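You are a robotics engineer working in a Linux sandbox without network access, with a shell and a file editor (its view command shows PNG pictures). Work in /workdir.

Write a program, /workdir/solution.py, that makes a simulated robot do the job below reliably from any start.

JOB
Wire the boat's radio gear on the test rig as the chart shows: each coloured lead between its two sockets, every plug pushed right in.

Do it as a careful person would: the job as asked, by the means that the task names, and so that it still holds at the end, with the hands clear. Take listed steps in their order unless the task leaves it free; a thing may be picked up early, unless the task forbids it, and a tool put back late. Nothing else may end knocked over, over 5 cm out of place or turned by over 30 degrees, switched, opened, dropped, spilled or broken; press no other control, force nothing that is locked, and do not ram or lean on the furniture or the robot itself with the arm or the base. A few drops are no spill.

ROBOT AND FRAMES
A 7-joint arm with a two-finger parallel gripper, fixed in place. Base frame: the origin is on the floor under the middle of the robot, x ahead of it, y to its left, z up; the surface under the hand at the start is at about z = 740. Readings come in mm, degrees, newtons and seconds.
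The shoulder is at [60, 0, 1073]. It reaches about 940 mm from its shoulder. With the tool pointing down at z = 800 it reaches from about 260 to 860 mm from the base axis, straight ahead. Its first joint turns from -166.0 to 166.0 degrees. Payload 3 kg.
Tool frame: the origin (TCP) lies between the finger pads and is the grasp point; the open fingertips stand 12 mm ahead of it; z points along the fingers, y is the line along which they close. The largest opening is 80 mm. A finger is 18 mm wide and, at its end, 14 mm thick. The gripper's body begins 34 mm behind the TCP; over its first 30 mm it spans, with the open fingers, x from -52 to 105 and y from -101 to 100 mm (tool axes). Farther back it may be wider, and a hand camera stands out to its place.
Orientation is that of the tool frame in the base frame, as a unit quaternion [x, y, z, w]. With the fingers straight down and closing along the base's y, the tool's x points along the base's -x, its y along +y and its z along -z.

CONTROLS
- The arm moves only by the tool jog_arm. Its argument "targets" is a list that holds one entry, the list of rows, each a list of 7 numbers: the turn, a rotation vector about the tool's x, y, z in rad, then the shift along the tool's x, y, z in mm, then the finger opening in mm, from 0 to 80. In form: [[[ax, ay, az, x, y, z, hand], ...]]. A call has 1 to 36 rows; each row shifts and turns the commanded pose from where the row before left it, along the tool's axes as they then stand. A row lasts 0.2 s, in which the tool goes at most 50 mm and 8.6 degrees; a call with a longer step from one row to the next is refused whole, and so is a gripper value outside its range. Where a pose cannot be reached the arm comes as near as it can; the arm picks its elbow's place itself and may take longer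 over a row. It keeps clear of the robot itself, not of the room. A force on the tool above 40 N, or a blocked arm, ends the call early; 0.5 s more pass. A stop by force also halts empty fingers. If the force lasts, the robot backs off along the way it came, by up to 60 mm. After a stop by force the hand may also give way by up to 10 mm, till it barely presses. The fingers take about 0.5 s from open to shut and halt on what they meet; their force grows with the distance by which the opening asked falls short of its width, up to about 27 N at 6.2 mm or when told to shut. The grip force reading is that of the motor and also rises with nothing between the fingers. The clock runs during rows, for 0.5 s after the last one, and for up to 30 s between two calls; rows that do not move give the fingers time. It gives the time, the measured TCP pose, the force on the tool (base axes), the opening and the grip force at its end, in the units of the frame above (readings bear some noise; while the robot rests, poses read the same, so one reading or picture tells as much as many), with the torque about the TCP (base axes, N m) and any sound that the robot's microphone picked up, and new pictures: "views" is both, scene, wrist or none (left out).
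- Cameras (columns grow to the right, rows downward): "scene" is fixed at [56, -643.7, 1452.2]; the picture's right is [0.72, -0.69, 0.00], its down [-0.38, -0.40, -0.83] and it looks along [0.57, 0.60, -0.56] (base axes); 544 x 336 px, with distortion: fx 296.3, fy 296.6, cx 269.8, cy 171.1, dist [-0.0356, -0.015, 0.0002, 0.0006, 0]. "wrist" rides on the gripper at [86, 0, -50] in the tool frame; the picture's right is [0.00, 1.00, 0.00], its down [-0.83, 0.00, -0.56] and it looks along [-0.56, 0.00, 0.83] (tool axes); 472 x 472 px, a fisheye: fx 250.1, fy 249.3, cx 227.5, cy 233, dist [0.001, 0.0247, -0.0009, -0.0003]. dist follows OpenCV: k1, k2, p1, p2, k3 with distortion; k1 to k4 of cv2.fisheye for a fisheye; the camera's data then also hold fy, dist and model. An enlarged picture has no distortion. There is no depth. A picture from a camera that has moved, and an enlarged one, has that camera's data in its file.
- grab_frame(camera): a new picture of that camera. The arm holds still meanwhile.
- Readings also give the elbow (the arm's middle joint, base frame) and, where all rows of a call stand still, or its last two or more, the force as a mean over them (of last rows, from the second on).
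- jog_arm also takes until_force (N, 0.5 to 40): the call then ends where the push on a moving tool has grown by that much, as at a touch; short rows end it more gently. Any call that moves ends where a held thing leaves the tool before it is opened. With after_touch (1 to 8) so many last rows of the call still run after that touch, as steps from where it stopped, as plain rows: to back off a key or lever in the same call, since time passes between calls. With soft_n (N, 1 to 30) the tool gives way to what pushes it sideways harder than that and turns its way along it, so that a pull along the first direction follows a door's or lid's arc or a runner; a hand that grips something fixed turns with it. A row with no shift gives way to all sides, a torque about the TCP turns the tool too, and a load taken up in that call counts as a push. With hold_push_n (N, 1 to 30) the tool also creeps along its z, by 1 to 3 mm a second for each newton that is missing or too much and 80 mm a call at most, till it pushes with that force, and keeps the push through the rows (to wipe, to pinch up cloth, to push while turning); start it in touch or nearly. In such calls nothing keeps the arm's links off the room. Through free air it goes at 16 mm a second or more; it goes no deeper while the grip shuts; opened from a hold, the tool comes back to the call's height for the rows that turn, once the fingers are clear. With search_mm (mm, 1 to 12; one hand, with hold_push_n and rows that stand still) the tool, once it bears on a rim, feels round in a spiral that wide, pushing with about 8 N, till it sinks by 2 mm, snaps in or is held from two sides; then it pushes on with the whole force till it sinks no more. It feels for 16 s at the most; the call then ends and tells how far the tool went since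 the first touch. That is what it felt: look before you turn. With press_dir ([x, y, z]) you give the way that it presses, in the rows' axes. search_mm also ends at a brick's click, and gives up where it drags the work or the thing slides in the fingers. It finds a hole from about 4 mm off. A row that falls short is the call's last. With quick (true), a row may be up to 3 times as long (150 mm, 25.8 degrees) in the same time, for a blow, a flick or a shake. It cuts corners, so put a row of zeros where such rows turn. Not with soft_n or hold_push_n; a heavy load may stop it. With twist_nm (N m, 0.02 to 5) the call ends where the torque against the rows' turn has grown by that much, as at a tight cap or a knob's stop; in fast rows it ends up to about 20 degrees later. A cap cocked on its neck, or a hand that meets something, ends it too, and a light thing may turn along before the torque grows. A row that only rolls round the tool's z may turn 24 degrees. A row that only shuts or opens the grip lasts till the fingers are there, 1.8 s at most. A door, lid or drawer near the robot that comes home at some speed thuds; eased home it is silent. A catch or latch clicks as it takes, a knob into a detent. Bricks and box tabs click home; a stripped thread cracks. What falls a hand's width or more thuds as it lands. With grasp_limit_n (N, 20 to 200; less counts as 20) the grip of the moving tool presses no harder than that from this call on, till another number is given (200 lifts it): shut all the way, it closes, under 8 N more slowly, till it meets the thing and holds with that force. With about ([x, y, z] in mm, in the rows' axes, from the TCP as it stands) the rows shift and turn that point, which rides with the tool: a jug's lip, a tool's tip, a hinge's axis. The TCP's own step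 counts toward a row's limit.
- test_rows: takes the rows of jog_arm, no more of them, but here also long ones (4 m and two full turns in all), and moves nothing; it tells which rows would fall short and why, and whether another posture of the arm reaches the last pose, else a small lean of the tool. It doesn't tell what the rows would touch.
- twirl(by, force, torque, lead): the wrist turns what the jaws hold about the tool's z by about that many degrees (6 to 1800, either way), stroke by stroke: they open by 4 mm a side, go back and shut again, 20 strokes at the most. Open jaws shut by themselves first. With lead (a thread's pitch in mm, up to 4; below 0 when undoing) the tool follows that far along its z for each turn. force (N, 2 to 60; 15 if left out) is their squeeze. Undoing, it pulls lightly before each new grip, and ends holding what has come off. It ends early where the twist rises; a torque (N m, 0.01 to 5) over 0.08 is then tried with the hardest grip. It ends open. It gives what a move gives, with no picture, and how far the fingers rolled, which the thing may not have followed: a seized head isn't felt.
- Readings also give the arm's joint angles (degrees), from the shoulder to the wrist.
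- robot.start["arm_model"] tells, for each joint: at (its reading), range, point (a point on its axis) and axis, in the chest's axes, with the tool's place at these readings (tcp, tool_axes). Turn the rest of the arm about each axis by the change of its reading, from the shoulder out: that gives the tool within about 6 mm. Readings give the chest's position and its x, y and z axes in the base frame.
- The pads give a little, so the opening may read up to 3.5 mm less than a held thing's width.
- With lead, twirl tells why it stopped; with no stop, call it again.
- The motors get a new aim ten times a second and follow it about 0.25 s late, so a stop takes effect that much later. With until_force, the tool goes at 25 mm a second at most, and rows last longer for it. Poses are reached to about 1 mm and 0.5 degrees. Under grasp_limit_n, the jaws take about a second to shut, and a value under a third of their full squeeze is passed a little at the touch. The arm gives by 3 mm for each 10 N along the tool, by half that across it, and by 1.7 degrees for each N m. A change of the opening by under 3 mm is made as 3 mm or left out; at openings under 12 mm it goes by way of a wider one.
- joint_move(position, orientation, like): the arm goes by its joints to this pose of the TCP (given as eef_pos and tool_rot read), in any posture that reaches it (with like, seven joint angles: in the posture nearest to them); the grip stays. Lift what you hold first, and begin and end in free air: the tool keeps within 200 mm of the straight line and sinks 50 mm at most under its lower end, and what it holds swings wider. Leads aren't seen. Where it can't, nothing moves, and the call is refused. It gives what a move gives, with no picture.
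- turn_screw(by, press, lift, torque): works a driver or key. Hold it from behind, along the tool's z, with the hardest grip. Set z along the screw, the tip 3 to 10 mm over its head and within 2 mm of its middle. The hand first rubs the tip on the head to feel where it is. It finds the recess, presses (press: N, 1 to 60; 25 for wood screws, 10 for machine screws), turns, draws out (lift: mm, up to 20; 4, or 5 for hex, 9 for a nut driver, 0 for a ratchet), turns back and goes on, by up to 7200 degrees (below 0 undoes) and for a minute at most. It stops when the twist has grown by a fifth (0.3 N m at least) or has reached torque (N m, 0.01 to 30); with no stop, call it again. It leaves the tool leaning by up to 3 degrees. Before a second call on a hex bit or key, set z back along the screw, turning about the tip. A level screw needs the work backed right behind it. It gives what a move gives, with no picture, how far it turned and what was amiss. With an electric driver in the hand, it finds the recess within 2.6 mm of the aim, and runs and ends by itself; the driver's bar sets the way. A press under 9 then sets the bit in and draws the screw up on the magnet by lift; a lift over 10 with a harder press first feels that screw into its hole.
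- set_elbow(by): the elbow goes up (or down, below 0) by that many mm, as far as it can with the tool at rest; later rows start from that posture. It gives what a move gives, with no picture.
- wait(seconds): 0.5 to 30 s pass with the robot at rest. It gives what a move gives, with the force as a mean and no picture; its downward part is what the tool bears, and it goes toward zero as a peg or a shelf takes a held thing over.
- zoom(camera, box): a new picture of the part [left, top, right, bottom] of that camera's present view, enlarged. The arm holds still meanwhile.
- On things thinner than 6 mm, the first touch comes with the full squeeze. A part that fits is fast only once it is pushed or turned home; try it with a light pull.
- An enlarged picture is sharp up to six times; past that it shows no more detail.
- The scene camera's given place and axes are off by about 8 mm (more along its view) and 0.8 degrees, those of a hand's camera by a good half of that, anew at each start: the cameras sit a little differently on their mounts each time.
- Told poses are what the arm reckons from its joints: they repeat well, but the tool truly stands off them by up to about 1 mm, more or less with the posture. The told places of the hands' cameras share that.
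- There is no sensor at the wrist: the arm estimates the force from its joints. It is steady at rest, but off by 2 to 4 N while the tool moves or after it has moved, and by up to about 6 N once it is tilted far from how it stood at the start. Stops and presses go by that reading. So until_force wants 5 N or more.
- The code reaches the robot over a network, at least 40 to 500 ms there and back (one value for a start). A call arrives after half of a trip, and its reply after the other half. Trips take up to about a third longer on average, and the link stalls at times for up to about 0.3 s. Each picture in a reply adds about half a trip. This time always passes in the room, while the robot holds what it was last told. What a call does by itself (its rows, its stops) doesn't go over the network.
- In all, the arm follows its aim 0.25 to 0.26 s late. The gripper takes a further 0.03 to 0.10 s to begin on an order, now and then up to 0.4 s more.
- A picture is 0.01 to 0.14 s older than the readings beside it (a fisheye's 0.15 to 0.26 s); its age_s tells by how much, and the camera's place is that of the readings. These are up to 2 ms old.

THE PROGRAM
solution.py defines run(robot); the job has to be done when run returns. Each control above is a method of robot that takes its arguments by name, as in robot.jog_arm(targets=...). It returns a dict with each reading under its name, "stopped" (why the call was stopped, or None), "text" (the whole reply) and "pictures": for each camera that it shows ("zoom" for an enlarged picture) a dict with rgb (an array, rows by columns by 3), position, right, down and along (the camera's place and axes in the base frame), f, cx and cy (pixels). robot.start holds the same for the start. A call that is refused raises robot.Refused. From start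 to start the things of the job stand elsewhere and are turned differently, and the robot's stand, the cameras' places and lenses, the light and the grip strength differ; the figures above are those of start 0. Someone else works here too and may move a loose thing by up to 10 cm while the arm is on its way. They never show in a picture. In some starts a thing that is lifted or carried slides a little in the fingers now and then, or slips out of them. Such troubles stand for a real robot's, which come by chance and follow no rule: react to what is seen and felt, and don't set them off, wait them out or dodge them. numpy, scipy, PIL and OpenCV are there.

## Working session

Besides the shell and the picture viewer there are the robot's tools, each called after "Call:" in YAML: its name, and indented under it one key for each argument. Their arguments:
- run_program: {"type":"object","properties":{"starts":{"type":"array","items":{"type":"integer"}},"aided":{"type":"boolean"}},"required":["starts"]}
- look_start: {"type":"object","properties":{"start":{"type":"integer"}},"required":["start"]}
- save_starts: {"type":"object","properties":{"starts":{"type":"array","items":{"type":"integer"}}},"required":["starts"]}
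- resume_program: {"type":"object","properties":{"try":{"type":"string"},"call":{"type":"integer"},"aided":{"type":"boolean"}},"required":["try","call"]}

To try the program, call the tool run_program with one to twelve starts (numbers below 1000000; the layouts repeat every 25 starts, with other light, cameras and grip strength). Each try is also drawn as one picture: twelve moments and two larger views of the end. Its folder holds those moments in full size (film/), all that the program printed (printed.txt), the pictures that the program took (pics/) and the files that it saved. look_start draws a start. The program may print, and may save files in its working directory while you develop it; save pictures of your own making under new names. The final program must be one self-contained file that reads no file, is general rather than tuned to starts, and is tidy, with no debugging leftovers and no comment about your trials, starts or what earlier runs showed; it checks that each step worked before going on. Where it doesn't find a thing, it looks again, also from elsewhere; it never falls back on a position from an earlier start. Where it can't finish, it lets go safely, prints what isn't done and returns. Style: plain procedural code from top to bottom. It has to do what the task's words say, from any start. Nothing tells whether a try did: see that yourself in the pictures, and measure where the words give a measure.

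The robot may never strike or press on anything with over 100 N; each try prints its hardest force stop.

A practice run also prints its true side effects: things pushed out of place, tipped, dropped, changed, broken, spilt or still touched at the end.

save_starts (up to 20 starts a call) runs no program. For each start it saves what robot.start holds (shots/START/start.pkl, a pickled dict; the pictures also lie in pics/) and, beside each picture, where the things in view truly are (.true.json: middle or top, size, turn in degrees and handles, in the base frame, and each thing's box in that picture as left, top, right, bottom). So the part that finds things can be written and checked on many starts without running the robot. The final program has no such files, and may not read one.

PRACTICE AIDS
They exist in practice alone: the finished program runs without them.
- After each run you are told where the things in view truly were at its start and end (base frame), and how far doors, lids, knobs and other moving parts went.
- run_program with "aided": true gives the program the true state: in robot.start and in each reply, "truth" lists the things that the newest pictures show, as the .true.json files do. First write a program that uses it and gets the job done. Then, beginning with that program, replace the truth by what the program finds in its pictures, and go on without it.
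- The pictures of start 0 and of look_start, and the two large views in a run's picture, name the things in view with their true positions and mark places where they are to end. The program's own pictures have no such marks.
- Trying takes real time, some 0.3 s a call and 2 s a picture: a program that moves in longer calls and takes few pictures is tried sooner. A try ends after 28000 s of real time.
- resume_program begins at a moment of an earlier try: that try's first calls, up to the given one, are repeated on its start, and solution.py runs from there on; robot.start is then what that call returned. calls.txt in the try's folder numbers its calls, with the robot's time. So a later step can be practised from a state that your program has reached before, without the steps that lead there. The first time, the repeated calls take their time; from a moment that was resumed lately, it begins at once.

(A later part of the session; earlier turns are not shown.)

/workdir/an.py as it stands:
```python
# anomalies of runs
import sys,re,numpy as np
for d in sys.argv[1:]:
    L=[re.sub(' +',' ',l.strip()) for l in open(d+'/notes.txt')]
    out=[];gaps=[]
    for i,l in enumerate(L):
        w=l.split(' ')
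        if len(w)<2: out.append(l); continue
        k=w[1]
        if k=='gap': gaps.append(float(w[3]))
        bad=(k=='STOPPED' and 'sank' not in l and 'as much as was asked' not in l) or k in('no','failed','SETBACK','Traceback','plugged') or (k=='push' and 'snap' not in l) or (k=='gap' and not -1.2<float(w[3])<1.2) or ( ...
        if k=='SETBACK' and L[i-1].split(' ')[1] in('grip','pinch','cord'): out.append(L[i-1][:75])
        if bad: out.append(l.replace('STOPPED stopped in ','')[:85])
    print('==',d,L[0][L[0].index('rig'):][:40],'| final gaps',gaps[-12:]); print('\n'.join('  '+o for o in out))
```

Call:
run_program:
  starts: [23,4,5,6,10,11]

```text
start 23: the program ran to its end; ended at 914 s after 344 calls; force stops 0; side effects: none; picture: runs/012_start23/film.png
truly, at the start (base frame, mm): red lead middle [287.0, 514.0, 744.0]; red plug middle [292.0, 602.0, 746.0], turned -20.0 degrees; red plug middle [341.0, 584.0, 747.0], turned -20.0 degrees; yellow lead middle [192.0, 673.0, 743.0]; yellow plug middle [237.0, 748.0, 746.0], turned -48.0 degrees; yellow plug middle [272.0, 710.0, 746.0], turned -48.0 degrees; white lead middle [430.0, 417.0, 743.0]; white plug middle [470.0, 464.0, 746.0], turned -26.0 degrees; white plug middle [517.0, 441.0, 746.0], turned -26.0 degrees; orange lead middle [337.0, 579.0, 744.0]; orange plug middle [376.0, 662.0, 746.0], turned -51.0 degrees; orange plug middle [409.0, 621.0, 746.0], turned -51.0 degrees; blue lead middle [538.0, 263.0, 743.0]; blue plug middle [599.0, 325.0, 746.0], turned -62.0 degrees; blue plug middle [624.0, 279.0, 746.0], turned -62.0 degrees; green lead middle [411.0, 313.0, 743.0]
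truly, at the end (base frame, mm): red lead middle [358.0, 638.0, 755.0]; red plug middle [363.0, 742.0, 763.0], turned -45.0 degrees; red plug middle [462.0, 643.0, 763.0], turned -45.0 degrees; yellow lead middle [394.0, 597.0, 754.0]; yellow plug middle [414.0, 691.0, 764.0], turned -45.0 degrees; yellow plug middle [488.0, 618.0, 763.0], turned -45.0 degrees; white lead middle [481.0, 523.0, 752.0]; white plug middle [513.0, 592.0, 763.0], turned -45.0 degrees; white plug middle [582.0, 523.0, 763.0], turned -45.0 degrees; orange lead middle [567.0, 436.0, 758.0]; orange plug middle [557.0, 548.0, 764.0], turned -45.0 degrees; orange plug middle [674.0, 431.0, 763.0], turned -45.0 degrees; blue lead middle [607.0, 392.0, 752.0]; blue plug middle [608.0, 498.0, 763.0], turned -45.0 degrees; blue plug middle [713.0, 392.0, 764.0], turned -44.0 degrees; green lead middle [641.0, 361.0, 754.0]
setbacks 1 moves 7

start 4: the program ran to its end; ended at 950 s after 347 calls; force stops 0; side effects: none; picture: runs/012_start4/film.png
truly, at the start (base frame, mm): red lead middle [240.0, 694.0, 743.0]; red plug middle [288.0, 767.0, 746.0], turned -50.0 degrees; red plug middle [321.0, 727.0, 746.0], turned -50.0 degrees; yellow lead middle [145.0, 793.0, 743.0]; yellow plug middle [216.0, 845.0, 746.0], turned -71.0 degrees; yellow plug middle [233.0, 796.0, 746.0], turned -71.0 degrees; white lead middle [387.0, 471.0, 744.0]; white plug middle [417.0, 553.0, 747.0], turned -37.0 degrees; white plug middle [458.0, 522.0, 746.0], turned -37.0 degrees; orange lead middle [414.0, 537.0, 743.0]; orange plug middle [427.0, 623.0, 746.0], turned -27.0 degrees; orange plug middle [474.0, 600.0, 746.0], turned -27.0 degrees; blue lead middle [486.0, 315.0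, 743.0]; blue plug middle [512.0, 398.0, 746.0], turned -35.0 degrees; blue plug middle [555.0, 369.0, 746.0], turned -35.0 degrees; green lead middle [546.0, 396.0, 743.0]
truly, at the end (base frame, mm): red lead middle [323.0, 673.0, 754.0]; red plug middle [328.0, 778.0, 763.0], turned -45.0 degrees; red plug middle [427.0, 679.0, 763.0], turned -45.0 degrees; yellow lead middle [359.0, 632.0, 753.0]; yellow plug middle [379.0, 726.0, 764.0], turned -44.0 degrees; yellow plug middle [452.0, 653.0, 763.0], turned -45.0 degrees; white lead middle [455.0, 536.0, 753.0]; white plug middle [478.0, 628.0, 763.0], turned -45.0 degrees; white plug middle [547.0, 558.0, 763.0], turned -45.0 degrees; orange lead middle [529.0, 475.0, 752.0]; orange plug middle [522.0, 584.0, 763.0], turned -45.0 degrees; orange plug middle [639.0, 466.0, 763.0], turned -45.0 degrees; blue lead middle [572.0, 427.0, 753.0]; blue plug middle [573.0, 533.0, 763.0], turned -45.0 degrees; blue plug middle [677.0, 428.0, 763.0], turned -45.0 degrees; green lead middle [609.0, 395.0, 752.0]
setbacks 0 moves 8

start 5: the program ran to its end; ended at 1083 s after 370 calls; force stops 0; side effects: none; picture: runs/012_start5/film.png
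truly, at the start (base frame, mm): red lead middle [587.0, 220.0, 743.0]; red plug middle [653.0, 277.0, 746.0], turned -66.0 degrees; red plug middle [675.0, 230.0, 746.0], turned -66.0 degrees; yellow lead middle [644.0, 360.0, 743.0]; yellow plug middle [724.0, 397.0, 746.0], turned -82.0 degrees; yellow plug middle [731.0, 346.0, 746.0], turned -82.0 degrees; white lead middle [548.0, 29.0, 743.0]; white plug middle [633.0, 50.0, 746.0], turned -93.0 degrees; white plug middle [630.0, -2.0, 746.0], turned -93.0 degrees; orange lead middle [620.0, 114.0, 743.0]; orange plug middle [704.0, 139.0, 746.0], turned -91.0 degrees; orange plug middle [703.0, 87.0, 746.0], turned -91.0 degrees; blue lead middle [495.0, -301.0, 743.0]; blue plug middle [556.0, -239.0, 746.0], turned -62.0 degrees; blue plug middle [581.0, -285.0, 746.0], turned -62.0 degrees; green lead middle [588.0, -63.0, 743.0]
truly, at the end (base frame, mm): red lead middle [655.0, 197.0, 752.0]; red plug middle [732.0, 268.0, 763.0], turned -90.0 degrees; red plug middle [732.0, 128.0, 763.0], turned -90.0 degrees; yellow lead middle [651.0, 144.0, 753.0]; yellow plug middle [732.0, 196.0, 763.0], turned -90.0 degrees; yellow plug middle [731.0, 92.0, 764.0], turned -90.0 degrees; white lead middle [651.0, 7.0, 753.0]; white plug middle [732.0, 56.0, 763.0], turned -90.0 degrees; white plug middle [731.0, -42.0, 764.0], turned -90.0 degrees; orange lead middle [659.0, -88.0, 753.0]; orange plug middle [732.0, -6.0, 763.0], turned -90.0 degrees; orange plug middle [731.0, -172.0, 764.0], turned -91.0 degrees; blue lead middle [656.0, -153.0, 751.0]; blue plug middle [731.0, -78.0, 762.0], turned -90.0 degrees; blue plug middle [732.0, -226.0, 763.0], turned -90.0 degrees; green lead middle [659.0,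 -198.0, 752.0]
setbacks 2 moves 7

start 6: the program ran to its end; ended at 1088 s after 416 calls; force stops 0; side effects: none; picture: runs/012_start6/film.png
truly, at the start (base frame, mm): red lead middle [203.0, 690.0, 743.0]; red plug middle [279.0, 747.0, 746.0], turned -69.0 degrees; red plug middle [285.0, 688.0, 746.0], turned -66.0 degrees; yellow lead middle [172.0, 710.0, 745.0]; yellow plug middle [163.0, 797.0, 746.0], turned -11.0 degrees; yellow plug middle [214.0, 786.0, 747.0], turned -12.0 degrees; white lead middle [359.0, 482.0, 743.0]; white plug middle [388.0, 564.0, 747.0], turned -37.0 degrees; white plug middle [430.0, 534.0, 746.0], turned -36.0 degrees; orange lead middle [393.0, 556.0, 743.0]; orange plug middle [391.0, 644.0, 746.0], turned -16.0 degrees; orange plug middle [441.0, 629.0, 746.0], turned -17.0 degrees; blue lead middle [587.0, 246.0, 743.0]; blue plug middle [634.0, 319.0, 746.0], turned -50.0 degrees; blue plug middle [667.0, 280.0, 746.0], turned -50.0 degrees; green lead middle [475.0, 424.0, 743.0]
truly, at the end (base frame, mm): red lead middle [323.0, 673.0, 753.0]; red plug middle [328.0, 778.0, 763.0], turned -45.0 degrees; red plug middle [427.0, 679.0, 763.0], turned -45.0 degrees; yellow lead middle [359.0, 632.0, 755.0]; yellow plug middle [379.0, 727.0, 763.0], turned -45.0 degrees; yellow plug middle [452.0, 653.0, 763.0], turned -45.0 degrees; white lead middle [455.0, 535.0, 755.0]; white plug middle [478.0, 628.0, 763.0], turned -45.0 degrees; white plug middle [547.0, 558.0, 763.0], turned -45.0 degrees; orange lead middle [528.0, 473.0, 760.0]; orange plug middle [522.0, 584.0, 763.0], turned -45.0 degrees; orange plug middle [639.0, 467.0, 763.0], turned -45.0 degrees; blue lead middle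 [571.0, 427.0, 754.0]; blue plug middle [572.0, 533.0, 763.0], turned -45.0 degrees; blue plug middle [677.0, 428.0, 763.0], turned -45.0 degrees; green lead middle [604.0, 397.0, 756.0]
setbacks 3 moves 9

start 10: the program ran to its end; ended at 923 s after 334 calls; force stops 0; side effects: none; picture: runs/012_start10/film.png
truly, at the start (base frame, mm): red lead middle [533.0, 321.0, 743.0]; red plug middle [620.0, 323.0, 746.0], turned -106.0 degrees; red plug middle [606.0, 273.0, 747.0], turned -106.0 degrees; yellow lead middle [631.0, 365.0, 743.0]; yellow plug middle [704.0, 406.0, 746.0], turned -72.0 degrees; yellow plug middle [720.0, 356.0, 746.0], turned -72.0 degrees; white lead middle [560.0, 93.0, 743.0]; white plug middle [647.0, 100.0, 746.0], turned -103.0 degrees; white plug middle [636.0, 49.0, 746.0], turned -103.0 degrees; orange lead middle [602.0, 269.0, 743.0]; orange plug middle [689.0, 257.0, 746.0], turned -116.0 degrees; orange plug middle [666.0, 210.0, 746.0], turned -116.0 degrees; blue lead middle [586.0, -238.0, 743.0]; blue plug middle [669.0, -233.0, 746.0], turned -103.0 degrees; blue plug middle [666.0, -275.0, 746.0], turned -103.0 degrees; green lead middle [597.0, -153.0, 743.0]
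truly, at the end (base frame, mm): red lead middle [655.0, 248.0, 752.0]; red plug middle [732.0, 318.0, 763.0], turned -90.0 degrees; red plug middle [732.0, 178.0, 763.0], turned -90.0 degrees; yellow lead middle [651.0, 200.0, 753.0]; yellow plug middle [731.0, 142.0, 764.0], turned -91.0 degrees; white lead middle [651.0, 56.0, 752.0]; white plug middle [731.0, 106.0, 764.0], turned -90.0 degrees; white plug middle [732.0, 8.0, 763.0], turned -90.0 degrees; orange lead middle [659.0, -38.0, 755.0]; orange plug middle [732.0, 44.0, 763.0], turned -90.0 degrees; blue lead middle [656.0, -104.0, 752.0]; blue plug middle [731.0, -29.0, 763.0], turned -89.0 degrees; blue plug middle [732.0, -176.0, 763.0], turned -90.0 degrees; green lead middle [659.0, -148.0, 751.0]; green plug middle [732.0, -64.0, 763.0], turned -90.0 degrees; green plug middle [732.0, -230.0, 763.0], turned -90.0 degrees
setbacks 0 moves 7

start 11: the program ran to its end; ended at 875 s after 302 calls; force stops 0; side effects: none; picture: runs/012_start11/film.png
truly, at the start (base frame, mm): red lead middle [569.0, 380.0, 743.0]; red plug middle [657.0, 384.0, 746.0], turned -104.0 degrees; red plug middle [644.0, 334.0, 746.0], turned -104.0 degrees; yellow lead middle [693.0, 429.0, 743.0]; yellow plug middle [753.0, 491.0, 746.0], turned -58.0 degrees; yellow plug middle [781.0, 447.0, 746.0], turned -58.0 degrees; white lead middle [557.0, 123.0, 743.0]; white plug middle [642.0, 143.0, 746.0], turned -94.0 degrees; white plug middle [639.0, 91.0, 746.0], turned -94.0 degrees; orange lead middle [554.0, 212.0, 743.0]; orange plug middle [640.0, 227.0, 746.0], turned -98.0 degrees; orange plug middle [633.0, 175.0, 746.0], turned -98.0 degrees; blue lead middle [518.0, -160.0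, 743.0]; blue plug middle [604.0, -149.0, 746.0], turned -100.0 degrees; blue plug middle [596.0, -200.0, 746.0], turned -100.0 degrees; green lead middle [601.0, 31.0, 743.0]
truly, at the end (base frame, mm): red lead middle [654.0, 297.0, 756.0]; red plug middle [732.0, 368.0, 763.0], turned -90.0 degrees; red plug middle [732.0, 228.0, 763.0], turned -90.0 degrees; yellow lead middle [651.0, 247.0, 754.0]; yellow plug middle [732.0, 296.0, 763.0], turned -90.0 degrees; yellow plug middle [732.0, 192.0, 763.0], turned -90.0 degrees; white lead middle [651.0, 104.0, 752.0]; white plug middle [732.0, 156.0, 763.0], turned -90.0 degrees; white plug middle [732.0, 58.0, 763.0], turned -90.0 degrees; orange lead middle [659.0, 12.0, 754.0]; orange plug middle [732.0, 94.0, 763.0], turned -90.0 degrees; orange plug middle [732.0, -72.0, 763.0], turned -90.0 degrees; blue lead middle [656.0, -52.0, 752.0]; blue plug middle [732.0, 22.0, 763.0], turned -90.0 degrees; blue plug middle [732.0, -126.0, 763.0], turned -90.0 degrees; green lead middle [659.0, -99.0, 754.0]
setbacks 0 moves 5
```

```bash
cd /workdir && ls runs && python3 an.py runs/012_* && wc -l src/*.py
```

```text
002_start1
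004_start0
005_start0
006_start1
006_start14
006_start19
006_start2
006_start23
006_start7
006_start8
006_start9
007_start0
008_start0
008_start3
009_start14
010_start0
010_start14
011_start19
011_start2
011_start23
011_start9
012_start10
012_start11
012_start23
012_start4
012_start5
012_start6
== runs/012_start10 rig [742.4 316.8 0. ] -0.06 763.0 mount  | final gaps [0.5, 0.2, 0.4, 0.7, -0.2, 0.2, 0.2, 0.6, 0.1, 0.2, 0.2, 0.5]

== runs/012_start11 rig [742. 367.7 0. ] -0.01 763.4 mount [ | final gaps [0.0, 0.1, 0.4, 0.4, -0.4, 0.4, -0.2, 0.4, 0.5, 0.3, 0.5, 0.2]

== runs/012_start23 rig [371.9 751.2 0. ] 44.94 763.1 mount  | final gaps [0.9, 0.7, 0.6, 0.6, -0.5, 0.1, 0.1, 0.3, 0.3, 0.4, 0.4, 0.4]
  [41|28] grip True [2. 1. 5.5] 22.3 0.0 stretch 457 [ 30. -10. -0.]
  [43|28] SETBACK white
  [149|68] gap 6 -1.5 [-1.4 0.2 0. ] 0.63
  [160|73] push [ 3. 0.5 -1.3] 12.2 [3.8, 3.9, 0.8] stretch 632
== runs/012_start4 rig [334.8 785.8 0. ] 45.02 762.8 mount  | final gaps [-0.2, 0.3, 0.0, 0.2, -0.4, 0.4, -0.2, 0.3, 0.6, -0.1, 0.3, 0.1]

== runs/012_start5 rig [742.6 267.7 0. ] 0.09 762.5 mount [ | final gaps [0.3, 0.3, 0.5, 0.3, -0.4, 0.6, 0.4, 1.1, 0.6, 0.9, 0.5, 1.0]
  [105|52] push [5.5 0.1 0.7] 12.4 [3.5, -0.1, -0.6] stretch 563
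  [110|53] gap 7 1.9 [-2.1 0.1 0. ] 0.74
  [114|53] push [ 1.2 -0. -0.2] 12.4 None stretch 563
  [118|54] gap 7 1.3 [-0.8 0.2 0. ] 0.75
  [122|54] push [ 1.4 -0. -0.5] 12.4 None stretch 563
  [126|55] gap 7 1.2 [-0.7 0.3 0. ] 0.75
  [182|76] push [ 2.3 -0.8 -1.1] 12.4 [5.8, 0.2, 0.7] it sank and bears again, or is he
  [210|88] grip False [ 0.6 0. 12.3] 21.7 0.0 stretch 457 [-14. -10. 0.]
  [212|88] SETBACK white
  [219|93] no pick False True True
  [219|93] SETBACK white
  [276|114] push [ 4.2 -0.2 0.7] 12.4 [3.6, -0.4, -0.5] stretch 570
== runs/012_start6 rig [335.8 785.4 0. ] 45.15 764.0 mount  | final gaps [0.3, -0.4, 0.0, 0.2, 0.1, 0.6, 0.2, 0.4, 0.4, 0.7, 0.7, 0.6]
  [254|106] push [ 4.9 -1.1 -2.9] 12.4 [1.3, 1.7, 1.3] it sank and bears again, or is h
  [255|106] push [ 4.2 -1.1 -2.7] 12.4 None stretch 648
  [257|106] failed True 12.4
  [260|106] SETBACK yellow
  [272|111] push [ 4. -0.9 -2.3] 12.4 [1.1, 2.2, 3.6] it sank and bears again, or is he
  [273|111] push [ 3.3 -0.9 -2.1] 12.4 None stretch 647
  [275|111] failed True 12.4
  [278|111] SETBACK yellow
  [290|116] push [ 4.2 -1.1 -3.6] 12.4 [0.5, 1.7, 3.3] it sank and bears again, or is h
  [291|116] push [ 3.2 -1.1 -3.4] 12.4 None stretch 647
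  [293|116] failed True 12.4
  [296|116] SETBACK yellow
  282 src/a_base.py
  355 src/b_see.py
  395 src/c_do.py
   29 src/dev.py
   52 src/x1.py
 1113 total
```

```bash
cd /workdir && cat src/a_base.py
```

```text
"""Wire the radio gear on the test rig as its chart shows.

Lengths are in mm, angles in degrees. Once the rig is found, everything is reckoned in the rig's frame:
x runs into the socket faces, y to the left from the battery's socket, z up from the floor.
"""
from types import SimpleNamespace

import cv2
import numpy as np
from scipy.optimize import least_squares
from scipy.spatial.transform import Rotation

SOCKET_NAMES = ["battery", "motor", "controller power", "controller drive", "controller signal",
                "receiver ch 1", "receiver ch 2", "receiver ch 3", "receiver ch 4", "servo", "lamp", "horn"]
SOCKET_Y = -np.array([0, 72, 140, 176, 212, 274, 310, 346, 382, 440, 494, 548.0])
CHART = {"red": (0, 2), "yellow": (1, 3), "white": (4, 6), "orange": (5, 9), "blue": (7, 10), "green": (8, 11)}
COLOUR_AT = {socket: colour for colour, sockets in CHART.items() for socket in sockets}
BENCH_Z = 740.0
SOCKET_RISE = 23.0
MAX_STRETCH = 711.0
UP = np.array([0.0, 0.0, 1.0])


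# ---------------------------------------------------------------- geometry

def turned(yaw, pitch=0.0, roll=0.0):
    """Axes whose x heads along yaw, is raised by pitch, and is rolled about."""
    return Rotation.from_euler("ZYX", [yaw, -pitch, roll], degrees=True).as_matrix()


def tool_axes(yaw, pitch=0.0, roll=0.0):
    """Fingers down and swung forward by pitch, with the hand's camera behind them looking along yaw."""
    return turned(yaw, pitch, roll) @ np.diag([-1.0, 1.0, -1.0])


def direction(heading):
    return turned(heading)[:, 0]


def heading_of(vector):
    return np.degrees(np.arctan2(vector[1], vector[0]))


def wrap(angle):
    return (angle + 180.0) % 360.0 - 180.0


def project(cam, points):
    """Pixels at which a picture shows these points."""
    v = (points - cam.place) @ cam.axes
    r = np.hypot(v[..., 0], v[..., 1]) + 1e-9
    if cam.fisheye is None:
        scale = 1.0 / np.maximum(v[..., 2], 1e-3)
    else:
        t = np.arctan2(r, v[..., 2])
        scale = t * np.polyval(cam.fisheye, t * t) / r
    return v[..., :2] * scale[..., None] * cam.focal + cam.centre


def sight_lines(cam, pixels):
    """Unit directions through these pixels of a fisheye picture."""
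    v = (pixels - cam.centre) / cam.focal
    r = np.linalg.norm(v, axis=-1, keepdims=True) + 1e-9
    t = r
    for _ in range(10):
        t = r / np.polyval(cam.fisheye, t * t)
    return np.concatenate([v / r * np.sin(t), np.cos(t)], -1) @ cam.axes.T


def sample(cam, image, points):
    """The values of a picture (or a map of its size) at a 2-D array of points."""
    uv = project(cam, points).astype(np.float32)
    return cv2.remap(image, uv[..., 0], uv[..., 1], cv2.INTER_LINEAR)


def remounted(cam, error):
    """A camera shifted (mm) and turned (degrees) along its own axes."""
    axes = cam.axes @ Rotation.from_rotvec(error[3:], degrees=True).as_matrix()
    return SimpleNamespace(**{**vars(cam), "place": cam.place + cam.axes @ error[:3], "axes": axes})


# ---------------------------------------------------------------- the arm

def tool_pose(job):
    """The measured TCP and tool axes."""
    axes = Rotation.from_quat(job.reading["tool_rot"]).as_matrix()
    return job.frame.T @ (np.array(job.reading["eef_pos"]) - job.origin), job.frame.T @ axes


def camera(job, reply):
    """The hand camera's picture in a reply, placed with the mounting error found so far."""
    pic = reply["pictures"].get("zoom") or reply["pictures"]["wrist"]
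    fisheye = np.r_[pic["dist"][::-1], 1.0] if pic.get("model") == "fisheye" else None
    cam = SimpleNamespace(rgb=pic["rgb"], fisheye=fisheye, gap=job.reading["finger_gap"], tool=tool_pose(job),
                          focal=np.array([pic["f"], pic.get("fy", pic["f"])]), centre=np.array([pic["cx"], pic["cy"]]),
                          place=job.frame.T @ (pic["position"] - job.origin),
                          axes=job.frame.T @ np.array([pic["right"], pic["down"], pic["along"]]).T)
    return remounted(cam, job.mount)


def rows_between(start, end, opening, step):
    (p0, r0), (p1, r1) = start, end
    turn = Rotation.from_matrix(r0.T @ r1).as_rotvec()
    n = int(max(1, np.ceil(np.linalg.norm(p1 - p0) / step), np.ceil(np.degrees(np.linalg.norm(turn)) / 7.0)))
    shifts = [(r0 @ Rotation.from_rotvec(turn * i / n).as_matrix()).T @ (p1 - p0) / n for i in range(n)]
    return [[*map(float, turn / n), *map(float, shift), float(opening)] for shift in shifts]


def move(job, *poses, opening=None, step=35.0, rest=0, look=False, pressing=False, **options):
    """Go through the poses in straight lines. True if the tool arrived."""
    job.opening = job.opening if opening is None else opening
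    rows = []
    for pose in poses:
        rows += rows_between(job.aim, pose, job.opening, step)
        job.aim = pose
    rows += [[0.0] * 6 + [float(job.opening)]] * max(rest, 2 * look)
    job.heard = ""
    while rows:
        part, rows = rows[:36], rows[36:]
        job.reading = job.robot.jog_arm(targets=[part], views="wrist" if look and not rows else "none", **options)
        job.heard += str(job.reading.get("heard", ""))
        if job.reading["stopped"]:
            job.aim = tool_pose(job)
            return False
    if pressing:
        return True
    (p, r), (aim_p, aim_r) = tool_pose(job), job.aim
    lag = Rotation.from_matrix(aim_r.T @ r).as_rotvec()
    arrived = np.linalg.norm(p - aim_p) < 3.0 and np.degrees(np.linalg.norm(lag)) < 2.0
    trust = 0.3 if arrived else 1.0
    job.aim = aim_p + trust * (p - aim_p), aim_r @ Rotation.from_rotvec(trust * lag).as_matrix()
    return arrived


def view_from(job, *poses, opening=None):
    """Move, and give the hand camera's picture from where the tool came to rest."""
    move(job, *poses, opening=opening, look=True)
    if "wrist" in job.reading.get("pictures", {}) and not job.reading["stopped"]:
        return camera(job, job.reading)
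    return camera(job, job.robot.grab_frame(camera="wrist"))


def shift_frame(job, origin, yaw):
    """Go on in the frame that has this origin and heading in the present one."""
    axes = turned(yaw)
    job.aim = axes.T @ (job.aim[0] - origin), axes.T @ job.aim[1]
    job.origin, job.frame = job.origin + job.frame @ origin, job.frame @ axes


def shoulder(job):
    return job.frame.T @ (job.shoulder - job.origin)


def stretch(job, pose):
    """How far the wrist is from the shoulder with the tool in this pose."""
    to_flange = pose[0] - 207.0 * pose[1][:, 2] - shoulder(job)
    along = to_flange @ pose[1][:, 2]
    return np.hypot(along, np.sqrt(max(to_flange @ to_flange - along ** 2, 0.0)) - 88.0)


# ---------------------------------------------------------------- finding the rig

def spot_rig(cam):
    """Find the row of ringed sockets in a wide picture: (score, battery socket's place, heading)."""
    grey = cam.rgb.min(2).astype(np.float32)
    big = cv2.resize(grey, None, fx=2, fy=2, interpolation=cv2.INTER_CUBIC)
    pits = (big <= cv2.erode(big, np.ones((5, 5)))) & (cv2.dilate(big, np.ones((13, 13))) > big + 20)
    lines = sight_lines(cam, np.argwhere(pits)[:, ::-1] / 2 - 0.25)
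    lines = lines[lines[:, 2] < -0.2][:30000]
    best = 0.0, None, None
    if not len(lines):
        return best
    holes = cam.place + lines * ((BENCH_Z + SOCKET_RISE - cam.place[2]) / lines[:, 2:])
    on, off = np.radians(np.arange(0, 360, 30)), np.radians([-10, 20, 55, 90, 125, 160, 190])
    probes = np.r_[np.zeros(4), 5.8 * np.exp(1j * on), 11.0 * np.exp(1j * off)]
    pattern = np.r_[np.zeros(4), np.ones(len(on)), np.zeros(len(off))]
    pattern = (pattern - pattern.mean()) / np.linalg.norm(pattern - pattern.mean())
    spans = SOCKET_Y[:, None] - SOCKET_Y
    for yaw in heading_of(cam.axes[:, 2]) + np.arange(-90, 91, 15):
        right = -turned(yaw)[:, 1]
        seen = sample(cam, grey, holes[:, None] + np.outer(probes.real, right) - np.outer(probes.imag, UP))
        seen -= seen.mean(1, keepdims=True)
        match = seen @ pattern / (np.linalg.norm(seen, axis=1) + 20)
        good = [k for k in np.argsort(-match)[:40] if match[k] > 0.35]
        spots = holes[good] * [1, 1, 0]
        for a in spots:
            for b in spots:
                span = np.linalg.norm(b - a)
                if span < 100 or (b - a) @ right < 0.98 * span:
                    continue
                for i, j in np.argwhere(abs(spans - span) < 0.035 * span):
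                    row = a + np.outer(spans[i], (b - a) / spans[i, j])
                    off_row = np.linalg.norm(row[:, None] - spots, axis=2)
                    score = (match[good] * np.exp(-(off_row / 4) ** 2)).max(1).sum()
                    if score > best[0]:
                        middle = (row[0] + row[-1]) / 2
                        best = score, middle + (b - a) / span * SOCKET_Y[-1] / 2, np.degrees(np.arctan2(b[0] - a[0], a[1] - b[1]))
    return best


def find_rig(job):
    """Look round from where the hand is till the sockets are seen, then check from in front of them."""
    home = job.reading
    for turn in (None, 0, -40, 40, -80, 80):
        if turn is None:
            cam = camera(job, job.reading)
        else:
            place = job.frame.T @ (np.array([*home["eef_pos"][:2], BENCH_Z + 250]) - job.origin)
            out = place - shoulder(job)
            cam = view_from(job, (place, tool_axes(heading_of(out) + turn, 15)))
        score, origin, yaw = spot_rig(cam)
        if score < 4.5 or not 450 < (origin - shoulder(job)) @ direction(yaw) < 900:
            continue
        shift_frame(job, origin, yaw)
        for back in (170, 210):
            score, origin, yaw = spot_rig(view_from(job, (np.array([-back, SOCKET_Y[5], BENCH_Z + 210]), tool_axes(0, 15))))
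            if score > 7.0:
                shift_frame(job, origin, yaw)
                return True
    return False


def find_ring(cam, guess, reach):
    """The pixel at the middle of the socket ring near a point of the rig's face, or None."""
    grain = 0.3
    half = int(10.5 / grain)
    down, across = np.mgrid[-half:half + 1, -half:half + 1] * grain
    radius = np.hypot(down, across)
    ring = (np.clip((radius - 2.9) / 0.8, 0, 1) * np.clip((8.8 - radius) / 0.8, 0, 1)).astype(np.float32)
    used = ((radius < 10.5) & (down > -8.7)).astype(np.float32)
    slack = int(reach / grain)
    down, across = np.mgrid[-half - slack:half + slack + 1, -half - slack:half + slack + 1] * grain
    face = sample(cam, cam.rgb.min(2).astype(np.float32), guess - np.stack([0 * down, across, down], -1))
    match = np.nan_to_num(cv2.matchTemplate(face, ring, cv2.TM_CCOEFF_NORMED, mask=used), posinf=0, neginf=0)
    j, i = np.unravel_index(match.argmax(), match.shape)
    if not 0.86 < match[j, i] <= 1.0 or min(i, j) == 0 or max(i, j) == 2 * slack:
        return None
    fine = [(a - c) / (2 * (a - 2 * b + c) - 1e-9) for a, b, c in (match[j, i - 1:i + 2], match[j - 1:j + 2, i])]
    return project(cam, guess - grain * np.array([0, i + fine[0] - slack, j + fine[1] - slack]))


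def measure_rig(job):
    """See the sockets from several sides, and solve for the rig's place and the camera's mounting error."""
    job.mount = np.zeros(6)
    views = [view_from(job, (np.array([x, y, BENCH_Z + z]), tool_axes(yaw, pitch, roll)), opening=80)
             for x, y, z, yaw, pitch, roll in [(-120, -270, 110, -45, 0, 0), (-110, -100, 100, -10, 10, 12),
                                               (-70, -90, 70, 0, 15, 0), (-70, -270, 70, 0, 15, 0),
                                               (-90, -300, 110, 0, -15, 0), (-120, -300, 110, 45, 0, 0),
                                               (-110, -430, 110, 10, 10, -12), (-70, -440, 80, 0, 15, 0)]]

    def sockets(fit):
        return fit[:3] + np.outer(SOCKET_Y, turned(fit[3])[:, 1])

    def misfit(fit, seen):
        cams, places = [remounted(cam, fit[4:]) for cam in views], sockets(fit)
        off = [(project(cams[v], places[k]) - pixel) * np.linalg.norm(places[k] - cams[v].place) / cams[v].focal / 0.3
               for v, k, pixel in seen]
        return np.r_[np.ravel(off), fit[4:7] / 4.0, fit[7:] / 0.5, (fit[2] - BENCH_Z - SOCKET_RISE) / 0.3]

    fit = np.r_[0, 0, BENCH_Z + SOCKET_RISE, np.zeros(7)]
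    for reach in (14, 4):
        seen = [(v, k, find_ring(remounted(cam, fit[4:]), place, reach)) for v, cam in enumerate(views)
                for k, place in enumerate(sockets(fit)) if np.linalg.norm(place - cam.place) < 290]
        seen = [s for s in seen if s[2] is not None]
        if len(seen) < 16:
            return False
        result = least_squares(misfit, fit, args=(seen,), loss="soft_l1")
        fit = result.x
    job.mount, job.socket_z, job.bench = fit[4:], fit[2], fit[2] - SOCKET_RISE
    shift_frame(job, fit[:3] * [1, 1, 0], fit[3])
    note("rig", job.origin.round(1), np.degrees(np.arctan2(job.frame[1, 0], job.frame[0, 0])).round(2), fit[2].round(1), "mount", fit[4:].round(2), len(seen), (0.3 * np.std(result.fun)).round(2))
    return np.median(abs(result.fun)) < 2.0


def new_job(robot):
    start = robot.start
    job = SimpleNamespace(robot=robot, reading=start, origin=np.zeros(3), frame=np.eye(3), mount=np.zeros(6),
                          opening=80.0, heard="", bench=BENCH_Z, socket_z=BENCH_Z + SOCKET_RISE, seats={},
                          misses={colour: [] for colour in CHART}, moves=dict.fromkeys(CHART, 0), setbacks=dict.fromkeys(CHART, 0),
                          shoulder=np.array(start["chest position"]) + start["arm_model"]["point"][0])
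    job.aim = tool_pose(job)
    return job
```

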